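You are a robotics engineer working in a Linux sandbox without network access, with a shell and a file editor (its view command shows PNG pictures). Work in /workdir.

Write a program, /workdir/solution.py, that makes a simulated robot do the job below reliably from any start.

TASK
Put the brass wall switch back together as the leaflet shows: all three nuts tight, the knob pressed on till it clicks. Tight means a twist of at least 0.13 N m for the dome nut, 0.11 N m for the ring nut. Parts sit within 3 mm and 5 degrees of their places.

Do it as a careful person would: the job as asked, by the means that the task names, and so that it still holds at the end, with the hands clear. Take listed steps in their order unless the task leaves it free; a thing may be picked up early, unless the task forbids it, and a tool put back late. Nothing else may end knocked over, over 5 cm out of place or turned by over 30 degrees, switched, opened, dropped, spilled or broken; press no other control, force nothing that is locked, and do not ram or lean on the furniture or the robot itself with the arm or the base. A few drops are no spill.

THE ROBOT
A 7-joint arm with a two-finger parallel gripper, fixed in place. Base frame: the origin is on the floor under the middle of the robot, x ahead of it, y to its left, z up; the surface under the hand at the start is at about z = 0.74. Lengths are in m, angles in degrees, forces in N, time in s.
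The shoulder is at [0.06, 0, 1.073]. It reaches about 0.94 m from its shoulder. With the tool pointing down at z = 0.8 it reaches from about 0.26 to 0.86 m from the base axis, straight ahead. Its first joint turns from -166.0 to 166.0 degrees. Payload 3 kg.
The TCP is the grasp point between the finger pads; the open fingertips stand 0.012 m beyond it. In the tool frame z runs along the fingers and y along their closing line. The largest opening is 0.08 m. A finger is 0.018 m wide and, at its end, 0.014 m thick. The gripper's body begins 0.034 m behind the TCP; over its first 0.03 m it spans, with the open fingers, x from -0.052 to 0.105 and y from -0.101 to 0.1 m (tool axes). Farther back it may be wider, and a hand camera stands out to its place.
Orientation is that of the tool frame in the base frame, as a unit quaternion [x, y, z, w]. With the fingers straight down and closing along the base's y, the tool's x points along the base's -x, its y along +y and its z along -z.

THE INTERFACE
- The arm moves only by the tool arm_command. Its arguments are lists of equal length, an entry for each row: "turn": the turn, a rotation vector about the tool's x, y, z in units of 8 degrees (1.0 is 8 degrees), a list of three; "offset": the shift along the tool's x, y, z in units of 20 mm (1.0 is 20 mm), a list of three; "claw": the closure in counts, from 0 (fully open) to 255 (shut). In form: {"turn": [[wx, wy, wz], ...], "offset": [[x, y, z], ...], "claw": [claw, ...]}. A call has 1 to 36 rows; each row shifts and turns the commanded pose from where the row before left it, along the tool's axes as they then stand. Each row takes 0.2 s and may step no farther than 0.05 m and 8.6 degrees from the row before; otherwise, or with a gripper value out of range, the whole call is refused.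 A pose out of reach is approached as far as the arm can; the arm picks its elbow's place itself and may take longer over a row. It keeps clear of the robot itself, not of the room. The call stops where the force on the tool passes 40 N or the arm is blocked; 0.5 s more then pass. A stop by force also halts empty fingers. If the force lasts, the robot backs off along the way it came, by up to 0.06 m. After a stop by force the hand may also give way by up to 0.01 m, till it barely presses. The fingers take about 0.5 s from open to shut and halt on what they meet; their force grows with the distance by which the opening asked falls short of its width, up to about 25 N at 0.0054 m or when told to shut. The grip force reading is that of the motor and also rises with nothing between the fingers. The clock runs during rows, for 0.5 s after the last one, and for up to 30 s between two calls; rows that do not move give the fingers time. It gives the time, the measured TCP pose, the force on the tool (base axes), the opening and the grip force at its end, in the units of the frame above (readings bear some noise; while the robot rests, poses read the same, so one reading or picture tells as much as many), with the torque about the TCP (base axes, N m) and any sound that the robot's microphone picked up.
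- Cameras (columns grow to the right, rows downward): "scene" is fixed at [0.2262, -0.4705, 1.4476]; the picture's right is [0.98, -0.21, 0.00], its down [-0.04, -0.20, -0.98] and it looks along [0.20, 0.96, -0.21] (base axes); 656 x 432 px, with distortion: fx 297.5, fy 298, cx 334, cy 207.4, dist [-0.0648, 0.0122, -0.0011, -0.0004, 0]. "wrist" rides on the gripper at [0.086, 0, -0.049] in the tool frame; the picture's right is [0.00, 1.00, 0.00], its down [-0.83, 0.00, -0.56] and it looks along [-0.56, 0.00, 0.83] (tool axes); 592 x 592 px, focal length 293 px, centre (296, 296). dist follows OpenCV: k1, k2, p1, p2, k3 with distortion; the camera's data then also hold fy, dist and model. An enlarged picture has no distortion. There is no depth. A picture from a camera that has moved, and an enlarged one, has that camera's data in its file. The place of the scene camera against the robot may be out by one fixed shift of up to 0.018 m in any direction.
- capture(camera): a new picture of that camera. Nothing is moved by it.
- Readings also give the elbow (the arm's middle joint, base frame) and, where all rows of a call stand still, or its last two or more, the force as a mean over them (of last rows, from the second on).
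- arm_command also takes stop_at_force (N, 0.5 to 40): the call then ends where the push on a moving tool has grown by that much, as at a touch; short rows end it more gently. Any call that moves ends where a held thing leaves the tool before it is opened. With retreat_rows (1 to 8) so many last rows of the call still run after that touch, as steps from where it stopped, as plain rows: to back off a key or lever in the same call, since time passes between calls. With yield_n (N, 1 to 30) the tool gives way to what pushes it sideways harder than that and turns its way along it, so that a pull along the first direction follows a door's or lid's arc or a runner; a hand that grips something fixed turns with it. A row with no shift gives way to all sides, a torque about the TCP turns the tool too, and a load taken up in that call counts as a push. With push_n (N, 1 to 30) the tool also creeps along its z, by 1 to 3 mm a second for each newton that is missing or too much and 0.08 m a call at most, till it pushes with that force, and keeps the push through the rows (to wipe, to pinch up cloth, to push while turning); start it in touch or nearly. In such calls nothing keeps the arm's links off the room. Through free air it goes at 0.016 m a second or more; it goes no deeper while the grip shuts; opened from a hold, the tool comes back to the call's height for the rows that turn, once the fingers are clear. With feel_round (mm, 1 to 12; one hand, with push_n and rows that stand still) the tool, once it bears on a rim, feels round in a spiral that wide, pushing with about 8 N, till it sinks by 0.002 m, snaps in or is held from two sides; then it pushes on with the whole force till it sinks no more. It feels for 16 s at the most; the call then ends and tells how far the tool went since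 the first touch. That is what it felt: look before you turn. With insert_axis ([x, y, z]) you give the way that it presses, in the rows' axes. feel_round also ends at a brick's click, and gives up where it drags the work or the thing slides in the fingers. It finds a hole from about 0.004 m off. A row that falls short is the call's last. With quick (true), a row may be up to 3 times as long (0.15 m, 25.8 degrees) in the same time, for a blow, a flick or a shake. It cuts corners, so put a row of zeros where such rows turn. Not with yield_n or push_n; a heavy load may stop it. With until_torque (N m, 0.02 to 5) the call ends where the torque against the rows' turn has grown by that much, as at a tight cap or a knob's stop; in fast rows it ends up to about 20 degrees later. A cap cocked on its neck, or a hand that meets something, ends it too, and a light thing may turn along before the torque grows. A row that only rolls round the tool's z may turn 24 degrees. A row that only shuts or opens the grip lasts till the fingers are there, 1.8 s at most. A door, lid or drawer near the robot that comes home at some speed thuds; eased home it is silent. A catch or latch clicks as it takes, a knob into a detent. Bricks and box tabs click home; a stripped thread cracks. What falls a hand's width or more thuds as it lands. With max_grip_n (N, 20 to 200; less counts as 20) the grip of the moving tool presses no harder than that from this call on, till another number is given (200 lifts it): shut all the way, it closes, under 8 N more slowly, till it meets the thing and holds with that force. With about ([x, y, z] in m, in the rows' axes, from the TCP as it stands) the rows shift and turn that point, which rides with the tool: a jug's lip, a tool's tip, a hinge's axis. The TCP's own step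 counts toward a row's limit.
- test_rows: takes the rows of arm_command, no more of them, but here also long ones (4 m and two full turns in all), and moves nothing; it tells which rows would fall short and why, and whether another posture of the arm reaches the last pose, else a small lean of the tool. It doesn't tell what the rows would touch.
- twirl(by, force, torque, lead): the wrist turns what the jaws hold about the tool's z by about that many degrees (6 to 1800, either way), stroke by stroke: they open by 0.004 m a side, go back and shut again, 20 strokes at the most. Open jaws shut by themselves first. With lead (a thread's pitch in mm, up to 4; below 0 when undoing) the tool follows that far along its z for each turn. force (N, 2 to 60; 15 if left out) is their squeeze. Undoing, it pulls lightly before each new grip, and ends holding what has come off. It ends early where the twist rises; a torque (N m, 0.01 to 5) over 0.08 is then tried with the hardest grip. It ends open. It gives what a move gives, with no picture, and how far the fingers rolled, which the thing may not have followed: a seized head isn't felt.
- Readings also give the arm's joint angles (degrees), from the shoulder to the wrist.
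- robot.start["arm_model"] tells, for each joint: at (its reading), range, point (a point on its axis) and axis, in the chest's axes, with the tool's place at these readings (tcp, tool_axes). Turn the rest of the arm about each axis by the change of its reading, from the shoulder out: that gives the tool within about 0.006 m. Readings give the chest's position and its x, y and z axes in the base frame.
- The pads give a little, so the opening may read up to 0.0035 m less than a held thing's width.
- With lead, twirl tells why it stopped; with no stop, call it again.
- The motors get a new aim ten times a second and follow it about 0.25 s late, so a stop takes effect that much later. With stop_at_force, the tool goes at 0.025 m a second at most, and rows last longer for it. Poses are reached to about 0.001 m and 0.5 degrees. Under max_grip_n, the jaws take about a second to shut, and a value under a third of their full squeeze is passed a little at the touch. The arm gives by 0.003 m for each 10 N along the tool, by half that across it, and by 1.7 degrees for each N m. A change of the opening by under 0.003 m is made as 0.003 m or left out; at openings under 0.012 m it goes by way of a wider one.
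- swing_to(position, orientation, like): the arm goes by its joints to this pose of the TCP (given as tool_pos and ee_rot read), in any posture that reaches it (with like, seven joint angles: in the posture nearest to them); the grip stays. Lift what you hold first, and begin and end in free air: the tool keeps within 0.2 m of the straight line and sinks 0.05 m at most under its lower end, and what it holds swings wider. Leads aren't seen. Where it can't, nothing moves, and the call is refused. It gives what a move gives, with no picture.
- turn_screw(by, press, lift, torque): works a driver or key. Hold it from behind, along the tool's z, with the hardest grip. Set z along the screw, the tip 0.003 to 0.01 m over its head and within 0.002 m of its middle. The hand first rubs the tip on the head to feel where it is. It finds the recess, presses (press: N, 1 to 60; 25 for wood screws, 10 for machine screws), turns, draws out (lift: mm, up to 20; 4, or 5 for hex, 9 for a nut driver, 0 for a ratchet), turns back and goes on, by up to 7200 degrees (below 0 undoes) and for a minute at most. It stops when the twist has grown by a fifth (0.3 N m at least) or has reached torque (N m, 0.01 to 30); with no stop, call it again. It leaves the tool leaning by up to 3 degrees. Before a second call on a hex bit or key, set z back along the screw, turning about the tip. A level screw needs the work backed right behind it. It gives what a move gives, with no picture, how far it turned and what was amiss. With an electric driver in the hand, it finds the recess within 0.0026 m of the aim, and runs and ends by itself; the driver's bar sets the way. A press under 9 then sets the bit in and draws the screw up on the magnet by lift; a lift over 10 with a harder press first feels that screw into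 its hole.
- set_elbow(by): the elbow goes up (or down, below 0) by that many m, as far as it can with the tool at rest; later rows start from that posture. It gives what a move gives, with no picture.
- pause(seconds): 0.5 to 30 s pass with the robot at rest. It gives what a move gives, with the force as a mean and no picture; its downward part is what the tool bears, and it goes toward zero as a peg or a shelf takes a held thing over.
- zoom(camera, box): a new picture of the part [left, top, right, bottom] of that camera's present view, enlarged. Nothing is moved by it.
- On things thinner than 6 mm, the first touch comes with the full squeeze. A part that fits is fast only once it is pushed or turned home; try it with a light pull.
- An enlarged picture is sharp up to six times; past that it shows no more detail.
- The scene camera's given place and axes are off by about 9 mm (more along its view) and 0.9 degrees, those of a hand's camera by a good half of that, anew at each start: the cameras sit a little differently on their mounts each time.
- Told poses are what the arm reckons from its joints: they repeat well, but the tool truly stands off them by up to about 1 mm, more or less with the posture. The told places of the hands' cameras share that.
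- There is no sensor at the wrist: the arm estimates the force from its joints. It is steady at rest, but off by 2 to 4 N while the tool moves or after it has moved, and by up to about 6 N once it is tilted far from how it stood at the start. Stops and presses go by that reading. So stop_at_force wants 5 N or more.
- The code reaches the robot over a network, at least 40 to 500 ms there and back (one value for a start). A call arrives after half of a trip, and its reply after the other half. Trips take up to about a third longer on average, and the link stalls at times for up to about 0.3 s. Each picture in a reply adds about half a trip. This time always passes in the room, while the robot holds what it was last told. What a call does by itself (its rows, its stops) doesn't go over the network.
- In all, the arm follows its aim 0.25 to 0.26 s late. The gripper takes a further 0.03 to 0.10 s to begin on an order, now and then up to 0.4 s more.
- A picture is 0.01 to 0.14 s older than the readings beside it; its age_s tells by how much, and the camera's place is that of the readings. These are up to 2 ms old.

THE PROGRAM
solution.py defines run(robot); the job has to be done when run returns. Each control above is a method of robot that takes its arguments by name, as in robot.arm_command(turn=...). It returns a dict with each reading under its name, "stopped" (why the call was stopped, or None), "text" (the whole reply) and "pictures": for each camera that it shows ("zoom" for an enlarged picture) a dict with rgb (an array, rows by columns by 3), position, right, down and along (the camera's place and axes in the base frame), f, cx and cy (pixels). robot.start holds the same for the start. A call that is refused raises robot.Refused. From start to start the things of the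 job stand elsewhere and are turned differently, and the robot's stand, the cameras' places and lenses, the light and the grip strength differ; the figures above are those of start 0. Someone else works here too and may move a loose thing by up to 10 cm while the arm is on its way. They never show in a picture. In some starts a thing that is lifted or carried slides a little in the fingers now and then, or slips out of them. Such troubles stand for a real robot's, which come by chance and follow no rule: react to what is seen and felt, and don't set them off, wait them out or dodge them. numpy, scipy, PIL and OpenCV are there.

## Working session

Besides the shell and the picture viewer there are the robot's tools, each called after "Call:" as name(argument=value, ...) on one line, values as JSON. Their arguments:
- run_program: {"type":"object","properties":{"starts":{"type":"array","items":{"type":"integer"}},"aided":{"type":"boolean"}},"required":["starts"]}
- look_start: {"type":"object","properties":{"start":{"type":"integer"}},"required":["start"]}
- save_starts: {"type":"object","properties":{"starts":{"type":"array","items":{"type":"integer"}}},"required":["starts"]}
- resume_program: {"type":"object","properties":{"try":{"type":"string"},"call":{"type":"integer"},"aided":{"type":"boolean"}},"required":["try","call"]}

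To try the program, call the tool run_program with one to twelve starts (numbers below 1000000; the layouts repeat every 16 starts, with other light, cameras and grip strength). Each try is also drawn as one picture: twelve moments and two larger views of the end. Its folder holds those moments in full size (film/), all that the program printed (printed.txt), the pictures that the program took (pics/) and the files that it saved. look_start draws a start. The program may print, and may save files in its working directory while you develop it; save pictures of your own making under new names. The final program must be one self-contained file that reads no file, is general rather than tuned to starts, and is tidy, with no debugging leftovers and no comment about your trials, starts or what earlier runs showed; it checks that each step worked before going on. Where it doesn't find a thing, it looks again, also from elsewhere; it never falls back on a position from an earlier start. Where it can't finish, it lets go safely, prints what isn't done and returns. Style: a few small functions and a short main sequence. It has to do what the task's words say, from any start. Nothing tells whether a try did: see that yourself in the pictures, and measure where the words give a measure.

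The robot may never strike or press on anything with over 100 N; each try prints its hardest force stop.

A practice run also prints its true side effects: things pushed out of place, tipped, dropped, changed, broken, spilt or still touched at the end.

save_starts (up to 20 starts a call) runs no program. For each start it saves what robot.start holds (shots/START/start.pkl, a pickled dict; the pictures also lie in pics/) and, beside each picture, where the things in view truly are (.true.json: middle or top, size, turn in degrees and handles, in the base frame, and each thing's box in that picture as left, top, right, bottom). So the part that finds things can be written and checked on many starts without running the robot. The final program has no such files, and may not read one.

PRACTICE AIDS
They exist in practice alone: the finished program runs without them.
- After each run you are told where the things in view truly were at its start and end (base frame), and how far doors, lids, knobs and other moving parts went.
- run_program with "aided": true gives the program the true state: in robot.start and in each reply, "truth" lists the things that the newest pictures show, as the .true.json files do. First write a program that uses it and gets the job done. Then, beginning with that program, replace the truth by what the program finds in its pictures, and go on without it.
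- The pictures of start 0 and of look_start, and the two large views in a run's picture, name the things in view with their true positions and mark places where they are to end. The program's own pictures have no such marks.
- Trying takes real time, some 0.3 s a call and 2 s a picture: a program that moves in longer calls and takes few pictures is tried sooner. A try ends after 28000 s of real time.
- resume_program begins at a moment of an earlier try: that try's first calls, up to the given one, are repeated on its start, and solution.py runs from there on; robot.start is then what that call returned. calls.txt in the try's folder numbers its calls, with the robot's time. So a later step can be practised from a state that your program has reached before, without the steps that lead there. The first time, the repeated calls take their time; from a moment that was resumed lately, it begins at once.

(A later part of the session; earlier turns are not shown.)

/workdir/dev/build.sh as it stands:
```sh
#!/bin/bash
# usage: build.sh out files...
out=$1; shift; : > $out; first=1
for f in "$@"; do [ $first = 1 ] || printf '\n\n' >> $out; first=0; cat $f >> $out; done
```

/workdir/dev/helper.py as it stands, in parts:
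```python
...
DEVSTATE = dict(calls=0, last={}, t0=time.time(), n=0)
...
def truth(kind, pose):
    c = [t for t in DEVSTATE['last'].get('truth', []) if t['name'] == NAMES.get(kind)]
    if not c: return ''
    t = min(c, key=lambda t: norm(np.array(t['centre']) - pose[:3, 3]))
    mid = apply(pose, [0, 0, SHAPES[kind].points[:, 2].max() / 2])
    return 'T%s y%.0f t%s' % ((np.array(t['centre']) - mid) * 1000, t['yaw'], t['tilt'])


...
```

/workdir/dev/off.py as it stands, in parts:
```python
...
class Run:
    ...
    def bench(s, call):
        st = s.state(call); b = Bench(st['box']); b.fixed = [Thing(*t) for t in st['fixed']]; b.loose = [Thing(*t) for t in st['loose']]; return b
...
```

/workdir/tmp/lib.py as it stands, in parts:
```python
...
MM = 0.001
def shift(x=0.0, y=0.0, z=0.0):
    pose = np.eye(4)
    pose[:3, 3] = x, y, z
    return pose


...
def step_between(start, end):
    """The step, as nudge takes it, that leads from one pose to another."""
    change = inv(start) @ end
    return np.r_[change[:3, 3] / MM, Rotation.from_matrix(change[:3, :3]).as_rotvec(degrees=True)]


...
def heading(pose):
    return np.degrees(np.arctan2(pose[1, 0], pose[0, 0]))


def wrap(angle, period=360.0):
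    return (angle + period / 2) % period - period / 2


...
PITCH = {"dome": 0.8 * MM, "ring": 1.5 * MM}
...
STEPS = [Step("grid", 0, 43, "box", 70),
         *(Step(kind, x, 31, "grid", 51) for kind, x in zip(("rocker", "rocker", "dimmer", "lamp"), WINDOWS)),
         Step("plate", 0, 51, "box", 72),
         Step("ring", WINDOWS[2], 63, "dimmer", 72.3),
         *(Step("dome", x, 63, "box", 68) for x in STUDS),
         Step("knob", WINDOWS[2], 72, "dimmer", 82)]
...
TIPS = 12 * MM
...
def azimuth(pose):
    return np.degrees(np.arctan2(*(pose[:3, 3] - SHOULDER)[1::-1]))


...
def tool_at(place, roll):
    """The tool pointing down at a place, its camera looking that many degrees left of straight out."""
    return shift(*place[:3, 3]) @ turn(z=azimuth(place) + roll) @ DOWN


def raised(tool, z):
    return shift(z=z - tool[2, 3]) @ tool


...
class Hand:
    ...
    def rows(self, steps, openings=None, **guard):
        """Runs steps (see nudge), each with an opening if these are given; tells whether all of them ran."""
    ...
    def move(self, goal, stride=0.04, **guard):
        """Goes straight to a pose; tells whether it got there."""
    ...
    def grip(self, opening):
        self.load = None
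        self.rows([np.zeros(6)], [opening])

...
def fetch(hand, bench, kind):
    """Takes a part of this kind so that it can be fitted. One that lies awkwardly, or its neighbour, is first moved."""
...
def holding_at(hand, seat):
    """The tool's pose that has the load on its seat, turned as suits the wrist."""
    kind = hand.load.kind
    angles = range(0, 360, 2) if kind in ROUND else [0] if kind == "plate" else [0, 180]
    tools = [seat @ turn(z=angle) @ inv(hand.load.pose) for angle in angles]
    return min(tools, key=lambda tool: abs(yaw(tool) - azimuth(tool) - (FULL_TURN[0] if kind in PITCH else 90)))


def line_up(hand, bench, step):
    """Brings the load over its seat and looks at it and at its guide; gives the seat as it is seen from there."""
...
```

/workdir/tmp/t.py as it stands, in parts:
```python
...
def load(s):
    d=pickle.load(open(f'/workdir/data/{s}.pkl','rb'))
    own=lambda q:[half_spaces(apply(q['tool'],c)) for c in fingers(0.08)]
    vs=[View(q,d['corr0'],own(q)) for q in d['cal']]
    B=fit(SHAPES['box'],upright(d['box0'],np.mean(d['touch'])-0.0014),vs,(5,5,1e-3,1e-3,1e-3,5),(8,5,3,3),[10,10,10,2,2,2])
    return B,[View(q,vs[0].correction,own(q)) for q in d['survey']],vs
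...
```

Call:
resume_program(try="020_start0", call=407, aided=true)

```text
start 0: the program ran to its end; ended at 933 s after 47 calls; force stops 1, the hardest at 44 N; side effects: sw knob is still touched; picture: runs/022_start0/film.png
truly, at the start (base frame, m): switch grid middle [0.227, 0.677, 0.744], turned 51.0 degrees; rocker switch middle [0.3, 0.531, 0.759], turned 118.0 degrees; rocker switch middle [0.308, 0.387, 0.759], turned -137.0 degrees; dimmer module middle [0.551, 0.47, 0.766], turned -57.0 degrees; pilot lamp middle [0.38, 0.591, 0.759], turned 115.0 degrees; brass cover plate middle [0.719, 0.221, 0.746], turned 36.0 degrees; dome nut middle [0.365, 0.44, 0.747], turned 166.0 degrees; dome nut middle [0.279, 0.448, 0.747], turned 37.0 degrees; ring nut middle [0.596, 0.348, 0.744], turned -143.0 degrees; dimmer knob middle [0.566, 0.188, 0.75], turned 117.0 degrees
truly, at the end (base frame, m): switch grid middle [0.488, 0.432, 0.787], turned 135.0 degrees; rocker switch middle [0.477, 0.443, 0.79], turned -45.0 degrees; dimmer module middle [0.499, 0.422, 0.797], turned -46.0 degrees; pilot lamp middle [0.521, 0.4, 0.79], turned 135.0 degrees; brass cover plate middle [0.488, 0.432, 0.797], turned -45.0 degrees; dome nut middle [0.541, 0.378, 0.811], turned 34.0 degrees; dome nut middle [0.434, 0.485, 0.811], turned -68.0 degrees; ring nut middle [0.499, 0.422, 0.807], turned 108.0 degrees; dimmer knob middle [0.5, 0.422, 0.824], turned -66.0 degrees; leaflet middle [0.642, 0.591, 0.873], turned -45.0 degrees
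0 73.2 [-4.0, -2.8, 14.1] None T[-0.4 -0.7 -0.5] y-65 t0
1 73.2 [-4.7, -3.4, 16.2] None T[-0.4 -0.7 -0.5] y-65 t0
2 73.1 [-5.3, -3.8, 18.5] None T[-0.3 -0.7 -0.4] y-65 t0
3 73.1 [-6.0, -4.4, 20.7] None T[-0.3 -0.8 -0.4] y-65 t0
4 65.7 [-4.8, -2.3, 16.5] snap T[-0.2  0.6 -0. ] y-66 t3
5 65.2 [-5.2, -1.7, 6.6] None T[-0.3 -0.2  0.5] y-66 t1
6 65.1 [-5.8, -2.3, 8.9] None T[-0.3 -0.3  0.6] y-66 t1
7 65.1 [-6.5, -3.1, 11.0] None T[-0.3 -0.3  0.6] y-66 t1
8 65.1 [-7.1, -3.5, 13.3] None T[-0.3 -0.3  0.6] y-66 t1
9 65.1 [-7.7, -4.3, 15.3] None T[-0.3 -0.3  0.6] y-66 t1
10 64.9 [-8.3, -4.7, 17.2] None T[-0.2  0.6  0.8] y-66 t0
11 64.4 [-8.6, -2.8, 18.8] None T[-0.4  0.5  1.3] y-66 t0
12 64.4 [-8.6, -2.8, 18.8] None T[-0.4  0.5  1.3] y-66 t0
13 64.4 [-10.3, -5.8, 21.6] None T[-0.5  0.5  1.3] y-66 t0
14 64.3 [-11.0, -6.3, 23.9] None T[-0.5  0.5  1.4] y-66 t0
15 64.3 [-11.8, -6.9, 26.2] None T[-0.5  0.5  1.4] y-66 t0
16 64.2 [-12.4, -7.4, 28.4] None T[-0.5  0.5  1.5] y-66 t0
17 64.2 [-13.0, -8.0, 30.6] None T[-0.5  0.5  1.5] y-66 t0
18 64.2 [-13.7, -8.6, 32.8] None T[-0.5  0.5  1.5] y-66 t0
19 64.2 [-13.1, -6.6, 34.4] None T[-0.5  0.5  1.5] y-66 t0
20 64.2 [-6.3, -5.4, 5.6] None T[-0.4  0.5  1.5] y-66 t0
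clock: 919.7
tool_pos: [0.4997, 0.4209, 0.8232]
ee_rot: [0.916, -0.4, 0.001, -0.001]
wrist_force: [-6.3, -5.4, 5.6]
torque: [-0.02, 0.02, 0.05]
grip_width: 0.0262
gripper_force: 25.4
joint angles: [79.8, 38.9, -37.0, 112.3, 35.5, 40.3, -111.9]
elbow: [0.1531, 0.2369, 1.2781]
joints allow a turn about the tool's z of: [240.0, -150.0]
chest position: [-0.0003, -0.0001, 1.073]
chest axes: [[1.0, 0.0, 0.0003], [0.0, 1.0, 0.0002], [-0.0003, -0.0002, 1.0]]
stops so far: 1, the hardest at 44 N
stopped in row 2: the force on the tool passed its limit at 44 N (the readings are from after the stop); the commanded pose is now the measured one
up 0 64.2 [-5.4, -4.2, 2.1] None T[-0.4  0.5  1.5] y-66 t0
up 1 64.2 [-4.7, -3.6, -0.1] None T[-0.4  0.5  1.5] y-66 t0
up 2 64.2 [-4.0, -3.0, -2.3] None T[-0.4  0.5  1.5] y-66 t0
up 3 64.2 [-3.6, -2.7, -5.0] None T[-0.4  0.5  1.5] y-66 t0
up 4 64.3 [-3.6, -2.6, -8.3] None T[-0.4  0.5  1.4] y-66 t0
up 5 64.3 [-3.6, -2.6, -11.6] None T[-0.4  0.5  1.4] y-66 t0
up 6 64.3 [-3.4, -2.6, -14.7] None T[-0.4  0.5  1.4] y-66 t0
up 7 64.4 [-3.5, -2.4, -18.0] None T[-0.4  0.5  1.3] y-66 t0
up 8 72.7 [-0.2, -1.7, 0.0] pop T[-0.5 -0.3  1. ] y-66 t0
```

```bash
cd /workdir; grep " k " runs/021_start0/log.txt | head -15; grep -v " k " runs/022_start0/log.txt | head; for r in runs/019_* runs/020_*; do echo $r; awk '/===== fit_part knob/{c++} c==1' $r/log.txt | grep -E "load knob|refit|entry|lower|inspect|EXTRA" | head -12; done
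```

```text
425 890 k 0 82.6 [-0.5, -4.4, 0.3] T[ 0.  -0.   0.1] y-63 t0
427 892 k 1 82.6 [-0.5, -4.3, 0.3] T[ 0.  -0.   0.1] y-63 t0
429 894 k 2 81.5 [-1.4, -2.1, -0.2] T[-0.1  0.1  0.2] y-63 t0
431 897 k 3 80.2 [-1.5, -3.0, -0.2] T[ 0.1  0.2 -0.5] y-63 t0
433 899 k 4 79.2 [-0.4, -2.2, -1.7] T[ 0.   0.1 -0.5] y-63 t0
435 901 k 5 78.0 [-0.6, -1.7, -0.1] T[-0.1  0.3 -0.3] y-63 t0
437 903 k 6 76.9 [0.4, -1.8, 1.1] T[-0.1  0.2 -0.2] y-63 t0
439 905 k 7 76.1 [-0.1, -1.7, 0.5] T[-0.1  0.2 -0.4] y-63 t0
441 907 k 8 75.1 [0.9, -1.6, 1.3] T[-0.1  0.3 -0.4] y-63 t0
443 909 k 9 73.8 [0.9, -2.0, 0.1] T[ 0.   0.4 -0.1] y-63 t0
445 912 k 10 72.9 [-0.4, -0.4, -0.2] T[ 0.  -0.  -0.2] y-63 t0
447 914 k 11 71.9 [-0.2, -2.5, 0.0] T[-0.1 -0.  -0.2] y-63 t0
449 916 k 12 70.9 [-1.8, -1.4, 0.5] T[-0.2  0.8 -0.2] y-63 t0
451 918 k 13 69.6 [1.1, -1.5, 1.0] T[-0.2 -0.3  0.1] y-63 t0
453 920 k 14 68.7 [0.5, -3.3, 1.1] T[-0.4 -0.3 -0. ] y-63 t0
410 866 check knob 0.91 [ 0.  -0.4  0. ]
410 866 grasp knob (0, 0, 0, 8, 47.6, 248) 16.0 T[ 0.8 -1.1 -0.3] y117 t0
414 875 down [-0.2 -0.4 -0.4 -0.2  0.1 -0.2] 
415 876 width 0.0262 25.6
420 885 load knob 0.82 [ 1.1 -0.1  0.   0.3 -0.3 -0. ] 0.0262 T[ 0.1  0.4 -0.4] y-65 t1
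421 885 refit dimmer 1.0 [-0.1 -0.2 -0.   0.  -0.   0. ] T[-0.4  1.1  0.4] y-46 t0
424 890 short [-0.5 -0.5 -5.2  0.3  0.1  0. ] None
429 897 EXTRA {'heard': 'snap'}
445 920 EXTRA {'stops so far': '1, the hardest at 44 N'}
445 920 STOPPED stopped in row 2: the force on the tool passed its limit at 44 N (the readings are from after the stop); the commanded pose is now the measured one [-6.3, -5.4, 5.6]
runs/019_start0
runs/019_start4
runs/019_start9
runs/020_start0
420 885 load knob 0.82 [ 0.7 -0.1 -0.3 -0.  -0.1 -0. ] 0.0262 T[-0.   0.4  0.2] y-65 t0
421 885 refit dimmer 0.96 [ 0.  -0.4 -0.   0.   0.  -0. ] T[-0.4  1.2  0.4] y-46 t0
423 888 entry [ -0.2  -0.2 -14.4   0.    0.2  -0.1] 
424 890 lower -2.5 [1.1, -1.4, 0.1] False
425 894 lower -3.3 [-4.1, -2.9, 13.4] False
430 900 inspect knob 0.29 [ 0.5  0.7 -0.5 -0.  -0.  -0.4] T[ 0.1 -0.3 -4.8] y-65 t0
runs/020_start1
runs/020_start10
runs/020_start11
445 1034 load knob 0.84 [-0.5 -0.4 -0.   0.1  0.2 -0. ] 0.026 T[-0.4  0.1 -0.1] y73 t0
446 1034 refit dimmer 0.95 [ 0.1  0.1 -0.  -0.   0.  -0. ] T[-0.6  1.   0. ] y-47 t0
448 1037 entry [ -0.1  -0.3 -14.3  -0.1   0.   -0.1] 
449 1040 lower -2.0 [-0.4, -1.1, 1.9] False
450 1044 lower -2.8 [-5.8, -2.1, 12.0] False
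455 1051 inspect knob 0.27 [ 0.3  1.1 -1.7 -0.  -0.   0.1] T[-0.1  0.3 -3.8] y73 t0
runs/020_start12
412 978 load knob 0.83 [ 0.4  0.4 -0.2  0.1  0.1 -0. ] 0.0262 T[-0.6  1.2  0.1] y52 t0
413 978 refit dimmer 0.91 [ 0.1 -0.8 -0.   0.   0.  -0. ] T[-0.7  0.1  0.7] y133 t0
415 981 entry [ -0.5   0.1 -14.3  -0.   -0.    0.1] 
416 984 lower -2.0 [-1.4, 0.2, 0.8] False
417 988 lower -3.2 [-6.4, -3.2, 13.6] False
422 995 inspect knob 0.38 [ 0.1  0.8 -0.9 -0.  -0.   0.2] T[-0.9  0.7 -4.3] y52 t0
runs/020_start13
422 1046 load knob 0.85 [-1.5  0.2  0.1 -0.2 -0.3  0. ] 0.0258 T[ 0.8 -0.9 -0.4] y-145 t0
424 1052 lower 0.3 [-3.3, -1.5, -0.4] True
440 1082 load knob 0.87 [-0.2 -0.  -0.  -0.1 -0.3 -0. ] 0.0258 T[ 1.  -1.3  0.1] y23 t0
441 1082 refit dimmer 1.0 [ 0.1 -0.  -0.   0.   0.   0. ] T[ 0.8 -0.3  0.7] y-47 t0
443 1086 entry [ -0.2   0.1 -13.9   0.2   0.1   0. ] 
444 1088 lower -2.3 [-1.4, -0.2, -0.1] False
445 1093 lower 1.7 [-2.6, -2.1, -0.8] True
450 1100 inspect knob 0.23 [-0.6 -0.1 -0.9 -0.  -0.  -0.5] T[ 1.4 -1.1 -4.3] y23 t0
runs/020_start2
401 854 load knob 0.78 [-0.4  0.3 -0.7 -0.1 -0.   0. ] 0.0258 T[-0.8  0.8 -0.9] y138 t0
402 854 refit dimmer 1.0 [ 0.2 -0.5 -0.   0.   0.  -0. ] T[ 0.7  0.  -0.4] y-47 t0
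404 857 entry [ -0.   -0.4 -14.1   0.    0.1   0. ] 
405 859 lower -2.3 [-0.9, -0.8, 0.3] False
406 863 lower 4.0 [-1.8, -3.0, 6.5] True
411 869 inspect knob 0.24 [-0.8  0.5 -1.3 -0.   0.   0.3] T[ 0.3 -0.  -5. ] y137 t0
runs/020_start3
runs/020_start5
runs/020_start6
512 1077 load knob 0.35 [-0.4  0.2 -0.  -0.   0.  -0. ] 0.0256 T[-0.9  2.1 -3.6] y43 t1
513 1077 refit dimmer 0.5 [-0.   0.1 -0.  -0.  -0.   0. ] T[ 0.1 -2.9  1.9] y135 t0
515 1080 entry [ -0.2  -0.1 -14.2  -0.2   0.   -0.1] 
516 1082 lower -2.3 [1.7, -0.7, -0.6] False
517 1086 lower 5.4 [0.9, -2.5, 4.2] True
522 1091 inspect knob 0.24 [ 0.2  0.7 -0.4 -0.   0.   0.6] T[-2.9  6.  -1.1] y40 t46
runs/020_start7
409 994 load knob 0.76 [-0.1  0.1 -0.5 -0.5  0.   0. ] 0.0259 T[-0.2  0.9 -0.1] y-117 t0
410 994 refit dimmer 0.94 [ 0.1 -0.9 -0.   0.   0.   0. ] T[0.3 0.4 0.3] y-46 t0
412 998 entry [  0.2   0.1 -14.2   0.   -0.1   0.1] 
413 1000 lower -2.5 [-0.9, -1.4, 0.2] False
414 1005 lower -3.4 [-2.2, -5.1, 13.3] False
419 1012 inspect knob 0.19 [-0.9  0.6 -0.9 -0.   0.   0.1] T[ 0.9 -0.1 -4.8] y-116 t0
runs/020_start8
467 1229 load knob 0.79 [-0.2  0.4 -0.3  0.1  0.4  0. ] 0.0259 T[-0.5  0.3  0.2] y-83 t1
468 1229 refit dimmer 0.56 [ 0.1  0.6 -0.  -0.   0.   0. ] T[-2.  -0.9  0.8] y133 t0
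470 1234 entry [ -0.   -0.  -14.3  -0.3   0.    0. ] 
471 1236 lower -2.7 [2.1, 1.0, -0.2] False
472 1240 lower 4.5 [-0.2, -2.0, 5.5] True
477 1247 inspect knob 0.15 [-0.4  1.8 -0.7 -0.  -0.   0.2] T[-1.7 -0.7 -4.6] y-89 t0
```

```bash
cd /workdir; cat > dev/x1.py <<'EOF'
def experiment(robot, hand, bench):
    step = STEPS[-1]
    fetch(hand, bench, 'knob')
    seat = line_up(hand, bench, step)
    foot = lambda: round(((hand.pose @ hand.load.pose)[2, 3] - bench.table) * 1000, 1)
    for off in [(0, 0), (1, 0), (2, 0), (-1, 0), (-2, 0), (0, 1), (0, 2), (0, -1), (0, -2), (0, 0)]:
        goal = holding_at(hand, seat) 
        goal = shift(*(seat[:3, :3] @ np.array([*off, 0]) * MM)) @ goal
        hand.move(shift(z=0.013) @ goal, 0.004)
        hand.move(shift(z=-0.008) @ goal, 0.0012, stop_at_force=6)
        print(off, foot(), hand.reply['wrist_force'], bool(hand.reply['stopped']), hand.reply.get('heard'), truth('knob', hand.pose @ hand.load.pose))
        if off != (0, 0) or 0: hand.move(raised(hand.aim, goal[2, 3] + 0.013), 0.004)
        elif 'first' not in DEVSTATE: DEVSTATE['first'] = 1; hand.move(raised(hand.aim, goal[2, 3] + 0.013), 0.004)
    hand.rows([np.zeros(6)] * 10, push_n=30, feel_round=2)
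    print(hand.reply['text'][-700:], foot(), truth('knob', hand.pose @ hand.load.pose))
    hand.aim = hand.pose
    for k in range(25):
        hand.rows([(0, 0, -1, 0, 0, 0), (0, 0, 0, 0, 0, 0), (0, 0, 0, 0, 0, 0)])
        r = hand.reply
        print('up', k, foot(), r['wrist_force'], r.get('heard'))
        if foot() > 72: break
EOF
python dev/resume.py 020_start0 407 dev/x1.py
```

```text
(no output)
```

Call:
resume_program(try="020_start0", call=407, aided=true)

```text
start 0: the program ran to its end; ended at 957 s after 51 calls; force stops 0; side effects: sw knob is still touched; picture: runs/023_start0/film.png
truly, at the start (base frame, m): switch grid middle [0.227, 0.677, 0.744], turned 51.0 degrees; rocker switch middle [0.3, 0.531, 0.759], turned 118.0 degrees; rocker switch middle [0.308, 0.387, 0.759], turned -137.0 degrees; dimmer module middle [0.551, 0.47, 0.766], turned -57.0 degrees; pilot lamp middle [0.38, 0.591, 0.759], turned 115.0 degrees; brass cover plate middle [0.719, 0.221, 0.746], turned 36.0 degrees; dome nut middle [0.365, 0.44, 0.747], turned 166.0 degrees; dome nut middle [0.279, 0.448, 0.747], turned 37.0 degrees; ring nut middle [0.596, 0.348, 0.744], turned -143.0 degrees; dimmer knob middle [0.566, 0.188, 0.75], turned 117.0 degrees
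truly, at the end (base frame, m): switch grid middle [0.488, 0.432, 0.787], turned 135.0 degrees; rocker switch middle [0.477, 0.443, 0.79], turned -45.0 degrees; dimmer module middle [0.499, 0.422, 0.797], turned -46.0 degrees; pilot lamp middle [0.521, 0.4, 0.79], turned 135.0 degrees; brass cover plate middle [0.488, 0.432, 0.797], turned -45.0 degrees; dome nut middle [0.541, 0.378, 0.811], turned 34.0 degrees; dome nut middle [0.434, 0.485, 0.811], turned -68.0 degrees; ring nut middle [0.499, 0.422, 0.807], turned 108.0 degrees; dimmer knob middle [0.499, 0.422, 0.825], turned -67.0 degrees; leaflet middle [0.642, 0.591, 0.873], turned -45.0 degrees
(0, 0) 73.7 [-0.8, -3.4, 1.5] True None T[0.8 0.1 0. ] y-65 t0
(1, 0) 74.4 [-1.1, -3.0, 0.8] True None T[ 0.5  0.8 -0.7] y-65 t1
(2, 0) 75.4 [-1.3, -2.0, 1.5] True None T[ 0.1 -0.2  0.3] y-65 t1
(-1, 0) 67.3 [0.2, -1.8, 1.0] True None T[ 0.2  0.7 -0.6] y-65 t1
(-2, 0) 73.3 [1.1, -3.4, 1.1] True None T[ 0.7  0.1 -0.6] y-65 t1
(0, 1) 74.2 [-2.7, -3.8, 8.1] True None T[ 0.5  0.7 -0.5] y-65 t1
(0, 2) 74.5 [-0.5, -1.6, 1.4] True None T[-0.  -0.1  0.2] y-65 t1
(0, -1) 73.2 [-0.6, -1.3, 1.2] True None T[0.2 0.5 0.5] y-65 t2
(0, -2) 74.0 [-0.6, -0.2, -0.3] True None T[ 0.1  0.2 -0.3] y-65 t2
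(0, 0) 73.0 [0.2, -4.0, -0.4] True None T[ 0.3  0.2 -0.3] y-66 t2
clock: 948.4
tool_pos: [0.4994, 0.421, 0.8228]
ee_rot: [0.915, -0.404, 0.005, -0.001]
wrist_force: [0.6, -1.1, -2.8]
mean force: [0.26, 0.12, 8.63]
torque: [0.19, -0.11, -0.03]
grip_width: 0.0265
gripper_force: 25.3
joint angles: [74.8, 36.5, -31.4, 113.1, 29.2, 38.0, -107.4]
elbow: [0.1659, 0.2251, 1.2851]
joints allow a turn about the tool's z of: [240.0, -150.0]
the tool went since the first touch: [-0.0001, 0.0002, -0.0028]
chest position: [0.0003, 0.0002, 1.0729]
chest axes: [[1.0, 0.0, -0.0001], [0.0, 1.0, -0.0001], [0.0001, 0.0001, 1.0]]
heard: snap
stopped in row 10: it sank and bears again, or is held from two sides; the commanded pose is now the measured one 64.2 T[0.3 0.6 1.5] y-66 t1
up 0 64.2 [-0.3, -4.4, -5.9] None
up 1 64.2 [0.1, -4.5, -8.8] None
up 2 64.2 [0.5, -4.4, -11.6] None
up 3 64.3 [0.8, -4.4, -14.4] None
up 4 64.4 [1.0, -4.3, -17.2] None
up 5 64.4 [1.0, -4.5, -17.1] None
up 6 73.7 [-0.3, -0.7, -2.0] pop
```

```bash
cd /workdir; cat > dev/x2.py <<'EOF'
def experiment(robot, hand, bench):
    for nut in [t for t in bench.fixed if t.kind in PITCH][:2]:
        seat = nut.pose
        across = wrap(heading(bench.box) + 180 - azimuth(seat))
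        hand.grip(0.0235)
        for air in (0.03, 0):
            start = tool_at(raised(nut.pose, bench.table + 0.0655 + TIPS + air), across + 28)
            hand.move(raised(hand.aim, bench.table + 0.12)); hand.move(raised(start, bench.table + 0.12)); hand.move(start)
            for limit, rate in ((0.1, 4), (0.15, 4), (0.2, 4), (0.25, 4), (0.3, 4), (0.4, 4), (0.15, 2), (0.25, 2), (0.15, 19), (0.25, 19)):
                hand.grip(0 if not air else 0.0235)
                n = min(int(56 / rate), 28)
                t0 = hand.reply['torque'][2]
                free = hand.rows([(0, 0, 0, 0, 0, rate)] * n, until_torque=limit)
                print(nut.kind, air, limit, rate, 'turned', round(step_between(start, hand.pose)[5], 1), t0, hand.reply['torque'], hand.reply['gripper_force'], hand.reply.get('heard'), truth(nut.kind, nut.pose)[-10:], (hand.reply['stopped'] or '')[:90] if limit == 0.1 else free)
                hand.grip(0.0235)
                hand.aim = hand.pose
                hand.move(start)
EOF
python dev/resume.py 020_start0 407 dev/x2.py
```

```text
(no output)
```

Call:
resume_program(try="020_start0", call=407, aided=true)

```text
start 0: the program ran to its end; ended at 1150 s after 174 calls; force stops 0; side effects: none; picture: runs/024_start0/film.png
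truly, at the start (base frame, m): switch grid middle [0.227, 0.677, 0.744], turned 51.0 degrees; rocker switch middle [0.3, 0.531, 0.759], turned 118.0 degrees; rocker switch middle [0.308, 0.387, 0.759], turned -137.0 degrees; dimmer module middle [0.551, 0.47, 0.766], turned -57.0 degrees; pilot lamp middle [0.38, 0.591, 0.759], turned 115.0 degrees; brass cover plate middle [0.719, 0.221, 0.746], turned 36.0 degrees; dome nut middle [0.365, 0.44, 0.747], turned 166.0 degrees; dome nut middle [0.279, 0.448, 0.747], turned 37.0 degrees; ring nut middle [0.596, 0.348, 0.744], turned -143.0 degrees; dimmer knob middle [0.566, 0.188, 0.75], turned 117.0 degrees
truly, at the end (base frame, m): switch grid middle [0.488, 0.432, 0.787], turned 135.0 degrees; rocker switch middle [0.455, 0.465, 0.79], turned 135.0 degrees; rocker switch middle [0.477, 0.443, 0.79], turned -45.0 degrees; dimmer module middle [0.499, 0.422, 0.797], turned -46.0 degrees; pilot lamp middle [0.521, 0.4, 0.79], turned 135.0 degrees; brass cover plate middle [0.488, 0.432, 0.797], turned -45.0 degrees; dome nut middle [0.541, 0.378, 0.811], turned 35.0 degrees; dome nut middle [0.434, 0.485, 0.811], turned -70.0 degrees; ring nut middle [0.499, 0.422, 0.807], turned 107.0 degrees; dimmer knob middle [0.566, 0.188, 0.75], turned 117.0 degrees; leaflet middle [0.642, 0.591, 0.873], turned -45.0 degrees
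2 -0.02 [0.0, -0.1, 0.02] 25.2 None 3] y108 t0 stopped in row 2: the torque grew by the amount asked; the commanded pose is now the measu
ring 0 0.15 4 turned 0.7 0.03 [-0.08, -0.18, -0.06] 24.6 None 3] y108 t0 False
ring 0 0.2 4 turned 55.9 0.03 [0.21, 0.13, 0.16] 24.6 None 3] y108 t0 True
ring 0 0.25 4 turned 56.0 0.01 [-0.06, 0.21, -0.03] 25.6 None 3] y108 t0 True
ring 0 0.3 4 turned 55.9 0.03 [-0.04, -0.13, 0.01] 25.3 None 3] y107 t0 True
ring 0 0.4 4 turned 55.9 -0.05 [0.15, -0.13, -0.05] 24.8 None 3] y107 t0 True
ring 0 0.15 2 turned 0.2 -0.17 [-0.01, -0.09, -0.2] 24.9 None 3] y107 t0 False
ring 0 0.25 2 turned 25.3 -0.03 [-0.09, -0.16, -0.09] 25.4 None 3] y107 t0 False
ring 0 0.15 19 turned 0.9 -0.05 [-0.05, 0.0, 0.03] 24.9 None 3] y107 t0 False
ring 0 0.25 19 turned 5.4 -0.13 [-0.12, 0.14, 0.05] 25.3 None 3] y107 t0 False
dome 0.03 0.1 4 turned 55.9 0.04 [0.09, -0.25, -0.1] 0.0 None 1] y-68 t0 
dome 0.03 0.15 4 turned 56.5 -0.01 [-0.06, 0.02, -0.18] 0.0 None 1] y-68 t0 True
dome 0.03 0.2 4 turned 56.0 0.07 [0.0, 0.0, 0.03] 0.1 None 1] y-68 t0 True
dome 0.03 0.25 4 turned 56.2 -0.01 [-0.05, 0.05, -0.03] 0.0 None 1] y-68 t0 True
dome 0.03 0.3 4 turned 56.3 0.01 [-0.02, -0.08, -0.06] 0.0 None 1] y-68 t0 True
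dome 0.03 0.4 4 turned 55.9 -0.12 [0.08, -0.36, -0.01] 0.0 None 1] y-68 t0 True
dome 0.03 0.15 2 turned 55.9 -0.01 [0.01, 0.16, -0.1] 0.1 None 1] y-68 t0 True
dome 0.03 0.25 2 turned 55.9 0.0 [0.19, -0.04, -0.06] 0.0 None 1] y-68 t0 True
dome 0.03 0.15 19 turned 38.6 -0.13 [0.12, 0.04, -0.04] 0.0 None 1] y-68 t0 True
dome 0.03 0.25 19 turned 38.3 -0.02 [0.3, 0.11, -0.04] 0.0 None 1] y-68 t0 True
dome 0 0.1 4 turned 0.1 -0.03 [-0.02, -0.1, -0.05] 25.0 None 1] y-68 t0 stopped in row 2: the torque grew by the amount asked; the commanded pose is now the measu
dome 0 0.15 4 turned 1.3 0.04 [0.04, 0.07, 0.07] 24.6 None 1] y-68 t0 False
dome 0 0.2 4 turned 1.6 -0.02 [0.04, -0.2, -0.17] 25.2 None 1] y-68 t0 False
dome 0 0.25 4 turned 53.1 -0.01 [0.16, -0.11, -0.01] 25.2 None 1] y-68 t0 False
dome 0 0.3 4 turned 26.9 -0.2 [0.06, 0.01, -0.07] 24.8 None 1] y-68 t0 False
dome 0 0.4 4 turned 55.7 0.0 [0.07, -0.1, 0.14] 25.1 None 1] y-69 t0 True
dome 0 0.15 2 turned 0.3 -0.07 [-0.03, -0.07, -0.21] 25.4 None 1] y-69 t0 False
dome 0 0.25 2 turned 7.4 -0.09 [-0.02, -0.02, -0.03] 25.0 None 1] y-69 t0 False
dome 0 0.15 19 turned 26.0 -0.02 [0.08, -0.02, -0.04] 24.7 None 1] y-70 t0 False
dome 0 0.25 19 turned 29.4 -0.08 [0.17, -0.14, 0.04] 24.7 None 1] y-70 t0 False
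```

```bash
cd /workdir; for r in runs/019_* runs/020_*; do if grep -q "SLIP" $r/log.txt; then echo "== $r"; awk '/grasp /{g=$0} /SLIP/{print "   ", g; print "   ", $0}' $r/log.txt | cut -c1-170; fi; done; for r in runs/020_*; do echo $r $(grep -c SETBACK $r/log.txt) $(grep "width" $r/log.txt | head -1 | awk '{print $5}') ; grep SETBACK $r/log.txt | cut -d' ' -f1,4- | awk '{k=$0; sub(/^[0-9]+ /,"",k); if (k!=p) print "     " $0; p=k}'; done
```

```text
== runs/020_start1
    42 98 grasp grid (0, 0, 0, 10, 34.7, 222) 16.0 T[ 0.   0.4 -0.2] y-133 t0
    50 115 SLIP at [-103.   -56.6  130.1]
== runs/020_start10
    289 649 grasp dome (0, 30, 0, 8, 17.5, 47) 16.0 T[ 0.9 -1.1 -0.5] y25 t0
    297 665 SLIP at [168.  -21.4 130.4]
== runs/020_start3
    43 112 grasp ring (0, 105, -8, 8, 1.1, 22) 2.3 T[0.6 1.4 0.1] y5 t0
    51 129 SLIP at [-135.9   40.1  130.3]
== runs/020_start5
    311 743 grasp grid (0, 90, 0, 8.5, 19.5, 115) 13.0 T[ 0.5  0.1 -0.1] y-89 t0
    318 759 SLIP at [-318.5  -89.1  131.3]
== runs/020_start6
    92 253 grasp grid (0, 0, 0, 10, 21.7, 43) 16.0 T[1.3 0.5 0.5] y-76 t0
    122 292 SLIP at [  0.1  -0.6 103.5]
runs/020_start0 6 25.0
     430 the knob isn't seen in its place
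     445 no knob was found
runs/020_start1 6 39.3
     50 a part slipped out of the fingers
     68 the grid isn't where it was seen
runs/020_start10 6 43.2
     297 a part slipped out of the fingers
     446 the dome wouldn't go onto its seat
     606 the dome isn't seen in its place
     633 the leaflet isn't seen in its place
runs/020_start11 6 24.4
     455 the knob isn't seen in its place
     470 no knob was found
runs/020_start12 0 43.9
runs/020_start13 6 43.1
     450 the knob isn't seen in its place
     465 no knob was found
runs/020_start2 6 35.8
     411 the knob isn't seen in its place
     426 there is no way to grasp the knob
     486 no knob was found
runs/020_start3 6 23.2
     51 a part slipped out of the fingers
     70 the ring isn't where it was seen
runs/020_start5 6 26.5
     107 the grid couldn't be taken upright
     318 a part slipped out of the fingers
     395 the grid couldn't be taken upright
runs/020_start6 6 44.0
     73 the hand met something on its way to the grid
     122 a part slipped out of the fingers
     522 the knob isn't seen in its place
     540 the knob isn't where it was seen
     555 no knob was found
runs/020_start7 6 37.2
     419 the knob isn't seen in its place
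     434 no knob was found
runs/020_start8 6 28.3
     44 the arm didn't get where it was sent
     254 the fingers closed on 0 mm instead of the ring
     477 the knob isn't seen in its place
     492 no knob was found
```

```bash
cd /workdir; cat dev/t11.py; for r in runs/019_* runs/020_*; do echo $r $(grep mount $r/log.txt | cut -d' ' -f4-); done; grep -E "sight" runs/020_start6/log.txt; cat dev/mont.py
```

```text
exec(open('/workdir/dev/off.py').read())
for s in range(16):
    st=pickle.load(open(f'/workdir/shots/{s}/start.pkl','rb')); B=pickle.load(open('/workdir/tmp/boxes.pkl','rb'))[s]
    B=B if isinstance(B,np.ndarray) else B[0]
    print(s, round(azimuth(shift(*st['tool_pos']))), round(azimuth(B)), end=' | ')
print()
r=Run('020_start6'); print(list(r.files)[:14])
views=[r.view(c) for c in (13,15,17,19,21,23,25,27)]; b=r.bench(40)
true=shift(0.5232,0.4664,0.7395)@turn(z=-45)
mont([overlay(v,[('box',b.box)]) for v in views],4,'tmp/a.png',480)
for dx in (0,1,2,3,4):
    for v in views: v.correction=r.state(40)['correction']
    p=fit(SHAPES['box'],b.box@shift(dx*MM),views,(5,5,.001,.001,.001,5),(5,3,3),[10,10,10,1,1,1])
    print(dx,p[:3,3]*1000,heading(p),step_between(np.eye(4),views[0].correction),np.mean([support(SHAPES['box'],p,v) for v in views]))
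runs/019_start0 45.2 48 mount [-0.72 -4.36 7.9 0.17 0.4 -0.51] [487.08 431.98 740.4 ] -44.93706594843196 [0.7 0.69 0.74 0.78 0.74 0.79 0.76 0.79]
runs/019_start4 46.4 46 mount [-3.05 1.44 -9.64 -0.78 0.29 -0.42] [522.68 395.97 740.6 ] -44.932369552411124 [0.69 0.67 0.7 0.8 0.8 0.81 0.77 0.8 ]
runs/019_start9 103.1 107 mount [-2.36 1.33 -7.29 -0.1 -0.05 0.65] [558.35 430.64 740.5 ] -44.945853761996645 [0.76 0.78 0.75 0.81 0.81 0.79 0.77 0.82]
runs/020_start0 [-0.5 -4.3 7.9 0.2 0.4 -0.5] [487.1 432.1 740.3] -44.9038 [0.7 0.7 0.7 0.8 0.7 0.8 0.8 0.8]
runs/020_start1 [ 0.3 -2. 0.7 -0.1 -0.2 -0. ] [558.7 431.2 740.2] -45.0354 [0.8 0.7 0.7 0.8 0.8 0.8 0.7 0.8]
runs/020_start10 [ 0.2 -4.6 2.2 0.1 0.3 0.1] [628.6 432.4 740. ] -44.9117 [0.7 0.7 0.7 0.8 0.7 0.6 0.6 0.8]
runs/020_start11 [-3.4 -2.4 -2.7 -0.1 0.4 -0.1] [594.1 537. 740.5] -44.9622 [0.7 0.8 0.7 0.8 0.8 0.8 0.8 0.8]
runs/020_start12 [ 2.5 0.9 2.8 -0.3 0. -0. ] [488.3 430.7 740.2] -45.0472 [0.7 0.8 0.7 0.8 0.8 0.8 0.8 0.8]
runs/020_start13 [-1. -3.6 -2.2 0.3 -0.5 0.2] [452.1 467.7 740.2] -45.0133 [0.7 0.8 0.7 0.9 0.8 0.7 0.7 0.6]
runs/020_start2 [-5.9 -2.5 5.2 0.1 -0.5 -0.2] [487.9 502. 741.3] -44.9722 [0.7 0.7 0.7 0.7 0.8 0.8 0.8 0.8]
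runs/020_start3 [-4.3 2.5 -6.4 -0. 0. -0.4] [749.1 -40. 739.9] -90.0582 [0.7 0.7 0.6 0.9 0.9 0.7 0.8 0.8]
runs/020_start5 [ 5.4 -2.4 10.1 -0.1 0.3 0.1] [593.4 466.6 740.1] -44.9528 [0.7 0.7 0.8 0.8 0.8 0.8 0.8 0.8]
runs/020_start6 [ 7.1 1.3 6. 0. -0.5 -0. ] [521.3 468.6 739.5] -44.7859 [0.7 0.7 0.7 0.8 0.7 0.7 0.8 0.7]
runs/020_start7 [ 0.2 1.6 -15.2 -0.1 0.2 0.4] [487.3 502. 740.7] -44.9151 [0.8 0.8 0.8 0.8 0.8 0.8 0.8 0.8]
runs/020_start8 [ 0.8 -3.4 -6.6 0.1 0.3 -0.6] [593.7 466.2 740.3] -44.9951 [0.7 0.8 0.7 0.8 0.8 0.8 0.8 0.8]
3 3 sight 0.25 [937.8  59.8 742.6]
3 3 sight 0.21 [ 943.7 -143.6  739.7]
5 14 sight 0.22 [ 954.5 -161.1  742.5]
5 14 sight 0.22 [ 887.9 -108.3  722.7]
7 24 sight 0.22 [977.8 120.4 755.7]
7 24 sight 0.23 [908.5 125.6 746.7]
9 36 sight 0.28 [ 361.3 -378.4  739.5]
9 36 sight 0.32 [ 493.3 -446.1  723.2]
11 52 sight 0.7 [520.8 463.3 743.2]
19 70 sight 0.73 [516.2 467.1 742.4]
19 70 sight 0.75 [521.1 462.5 744.1]
19 70 sight 0.76 [525.9 468.6 743.1]
19 70 sight 0.82 [521.3 475.1 744.6]
import sys,pickle,cv2,numpy as np,glob
def load(f):
    d=pickle.load(open(f,'rb')); p=list(d['pictures'].values())[0]; return p
def mont(ims,cols,out,size=None,labels=None):
    ims=[np.ascontiguousarray(cv2.resize(i,(size,size),interpolation=cv2.INTER_AREA) if size else i) for i in ims]
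    if labels:
        for i,l in zip(ims,labels): cv2.putText(i,l,(3,14),0,0.5,(255,255,0),1)
    while len(ims)%cols: ims.append(np.zeros_like(ims[0]))
    cv2.imwrite(out,np.vstack([np.hstack(ims[i:i+cols]) for i in range(0,len(ims),cols)])[...,::-1])
if __name__=='__main__':
    cols=int(sys.argv[1]); size=int(sys.argv[2]); out=sys.argv[3]
    fs=sys.argv[4:]
    mont([load(f)['rgb'] if f.endswith('pkl') else cv2.imread(f)[...,::-1] for f in fs],cols,out,size,[f.split('/')[-1][:-4] for f in fs])
```

```bash
cd /workdir; grep -E "refit|inspect|load|slid|SLIP|SETB|entry|lower" runs/020_start6/log.txt | cut -c1-130 | head -75
```

```text
61 172 load dome 0.77 [-0.4  0.7 -0.2 -0.3 -0.  -0. ] 0.0166 T[ 0.5 -0.6  0.3] y60 t1
63 177 lower -0.0 [-0.8, -2.3, 4.1] False
73 195 SETBACK the hand met something on its way to the grid
102 269 load grid 0.89 [-0.7  0.4 -0.4  0.2 -0.1 -0.2] 0.0574 T[ 0.8 -0.1  0.9] y-45 t0
103 269 refit box 0.53 [-0.   0.1 -0.  -0.   0.   0. ] 
105 272 entry [  0.    0.5 -31.7  -0.1  -0.2   0.2] 
106 274 lower 26.3 [1.3, -2.5, 0.5] True
107 276 lower 26.3 [0.5, -1.6, 0.0] True
108 277 lower 26.3 [0.6, -1.9, 0.3] True
111 280 load grid 0.94 [ 0.1 -0.2  0.1  0.1 -0.3  0.2] 0.0574 T[-0.1  0.2  0.5] y-45 t1
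112 280 refit box 0.41 [-0.   0.3 -0.   0.   0.   0. ] 
114 283 entry [ -0.4   0.2 -30.8   0.1   0.   -0.1] 
115 285 lower 26.4 [1.4, -2.3, 0.9] True
116 286 lower 26.3 [0.0, -2.5, 3.6] True
117 288 lower 26.3 [0.5, -1.3, 1.4] True
120 290 load grid 0.23 [ 0.1 -0.3 -0.1 -0.  -0.1 -0.1] 0.0574 T[ -0.6  -0.7 -11.8] y-45 t1
120 290 slid 0.96 [ 0.1  0.  -4.2  0.  -0.6  0.1]
121 290 refit box 0.47 [ 0.1  0.3 -0.  -0.   0.   0.1] 
122 292 SLIP at [  0.1  -0.6 103.5]
122 292 SETBACK a part slipped out of the fingers
151 375 load grid 0.39 [-0.  -0.3 -0.   1.2  0.1  0.1] 0.0075 T[ 1.8 -1.1  9.9] y-134 t18
151 375 slid 0.89 [ 0.   1.8  9.2 17.9  0.   0.2]
167 406 load grid 0.93 [-0.2  0.1 -0.1  0.  -0.1 -0.1] 0.0574 T[ 0.3 -0.3  1.1] y135 t1
168 406 refit box 0.6 [-0.1  0.1 -0.   0.   0.   0. ] 
170 409 entry [ -0.3  -0.1 -32.4   0.    0.    0.2] 
171 411 lower 26.6 [1.1, -2.5, 0.6] True
172 413 lower 26.4 [1.8, -2.6, -0.3] True
173 414 lower 26.4 [1.4, -1.6, -0.5] True
176 416 load grid 0.95 [-0.1  0.   0.1  0.  -0.3  0.1] 0.0574 T[-0.1 -0.5  0.8] y135 t1
177 416 refit box 0.28 [-0.  -0.1 -0.  -0.   0.  -0. ] 
179 420 entry [  0.5  -0.  -31.1  -0.2   0.1  -0.3] 
180 422 lower 26.5 [1.3, -1.1, 1.0] True
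181 423 lower 26.5 [1.7, -1.0, 1.3] True
182 425 lower 26.5 [1.7, -0.1, 0.7] True
185 427 load grid 0.94 [ 0.2 -0.1 -0.   0.  -0.2 -0. ] 0.0574 T[0.1 0.  1.2] y135 t1
186 427 refit box 0.53 [-0.1  0.3 -0.  -0.   0.   0.1] 
188 430 entry [  0.1   0.4 -30.7   0.1  -0.   -0.1] 
189 436 lower -0.3 [1.3, -1.8, 1.8] True
194 442 inspect grid 0.92 [ 1.1 -0.5 -0.9 -0.5  0.7  0.2] T[ 1.3 -0.4  1.4] y135 t0
208 462 load rocker 0.7 [-0.6  0.1  0.2  0.1  0.2  0. ] 0.041 T[0.7 0.  1. ] y135 t0
209 462 refit grid 0.95 [ 0.3  0.1  0.1  0.  -0.  -0. ] T[ 1.  -0.3  1.3] y135 t0
211 466 entry [ -0.3   0.3 -23.8   0.3   0.2  -0. ] 
212 472 lower 0.2 [2.0, -3.4, 0.6] True
217 477 inspect rocker 0.7 [ 0.1 -0.4 -1.  -0.2  0.3  0.5] T[ 0.8 -0.9  1.7] y136 t0
231 498 load rocker 0.73 [ 0.3  0.  -0.2  0.2 -0.2 -0. ] 0.041 T[ 0.8 -0.4  0.7] y135 t0
232 498 refit grid 0.97 [ 0.1  0.4  0.1  0.  -0.   0.2] T[ 0.9 -0.6  1.3] y136 t0
234 503 entry [  0.5  -0.  -23.8   0.    0.2   0.1] 
235 508 lower 0.1 [-0.4, -1.9, 0.7] True
240 514 inspect rocker 0.77 [ 0.3 -0.1 -0.8 -0.3  0.5  0.7] T[ 1.4 -1.2  1.5] y136 t0
254 534 load dimmer 0.4 [-0.3  0.2  0.  -0.3 -0.1 -0. ] 0.0257 T[ 0.5 -0.8 -2.9] y107 t2
254 534 slid 0.75 [-0.4 -1.3 -4.9 -3.9  0.1  0. ]
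256 539 lower -0.9 [1.4, -3.5, 2.9] False
271 561 load dimmer 0.77 [-0.  -0.   0.2 -0.2  0.8 -0. ] 0.041 T[ 0.3 -0.8  0. ] y135 t1
272 561 refit grid 0.93 [ 0.   0.4  0.3  0.  -0.   0. ] T[ 1.  -0.7  1.1] y135 t0
274 566 entry [  0.9  -0.7 -24.4   0.3  -0.1   0.1] 
275 571 lower 0.4 [0.8, -1.8, 0.4] True
280 576 inspect dimmer 0.84 [ 0.1  0.5 -0.9 -0.2  0.5  0.6] T[ 1.1 -0.8  1.9] y136 t0
294 597 load lamp 0.74 [ 0.6 -0.1  0.6  0.1 -0.7 -0.1] 0.041 T[ 0.  -1.1  0.8] y135 t0
295 597 refit grid 0.88 [-0.4  0.7  0.2  0.  -0.  -0. ] T[ 1.1 -0.2  1.2] y135 t0
297 601 entry [  1.1  -0.4 -24.1   0.2  -0.2   0.1] 
298 607 lower 0.7 [0.9, -1.9, -0.2] True
303 612 inspect lamp 0.9 [ 0.1  0.6 -1.1  0.   1.   0.3] T[ 1.  -0.9  2.4] y135 t0
317 637 load plate 0.95 [-0.6 -0.1 -0.8  0.   0.1 -0.1] 0.0578 T[ 1.2 -0.5  1.2] y-45 t0
318 637 refit box 0.56 [ 0.4 -0.1 -0.  -0.  -0.   0. ] 
320 640 entry [  0.3   0.8 -24.9  -0.1  -0.1  -0.1] 
321 645 lower -1.0 [1.0, -2.2, 1.1] True
326 651 inspect plate 0.92 [ 0.2 -0.6 -1.1 -0.3  0.2 -0.1] T[ 0.9 -1.   1.6] y-45 t0
339 677 load ring 0.74 [ 0.5 -0.2 -0.1 -0.  -0.4 -0. ] 0.017 T[ 0.1 -1.6  0.1] y-110 t0
340 677 refit dimmer 0.89 [ 0.4 -0.6  0.   0.  -0.   0. ] T[ 0.3 -1.1  1.9] y135 t0
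342 680 entry [  0.4  -0.5 -13.3   0.    0.1  -0.1] 
343 682 lower 0.0 [0.1, -2.6, 0.2] True
351 697 inspect ring 0.47 [ 0.3 -1.   7.8 -0.   0.   0.6] T[2.2 0.3 0.7] y-29 t0
361 732 inspect ring 0.43 [ 0.7 -1.2  1.7 -0.   0.   0.6] T[ 1.1 -0.4  1.8] y-68 t0
381 786 inspect ring 0.46 [ 1.2 -1.3 -1.3 -0.   0.   0.6] T[ 0.8 -0.9  1.8] y-80 t0
394 810 load dome 0.69 [-0.  -0.1  0.   0.3  0.  -0. ] 0.0165 T[-0.3 -1.3 -0.1] y-92 t2
```

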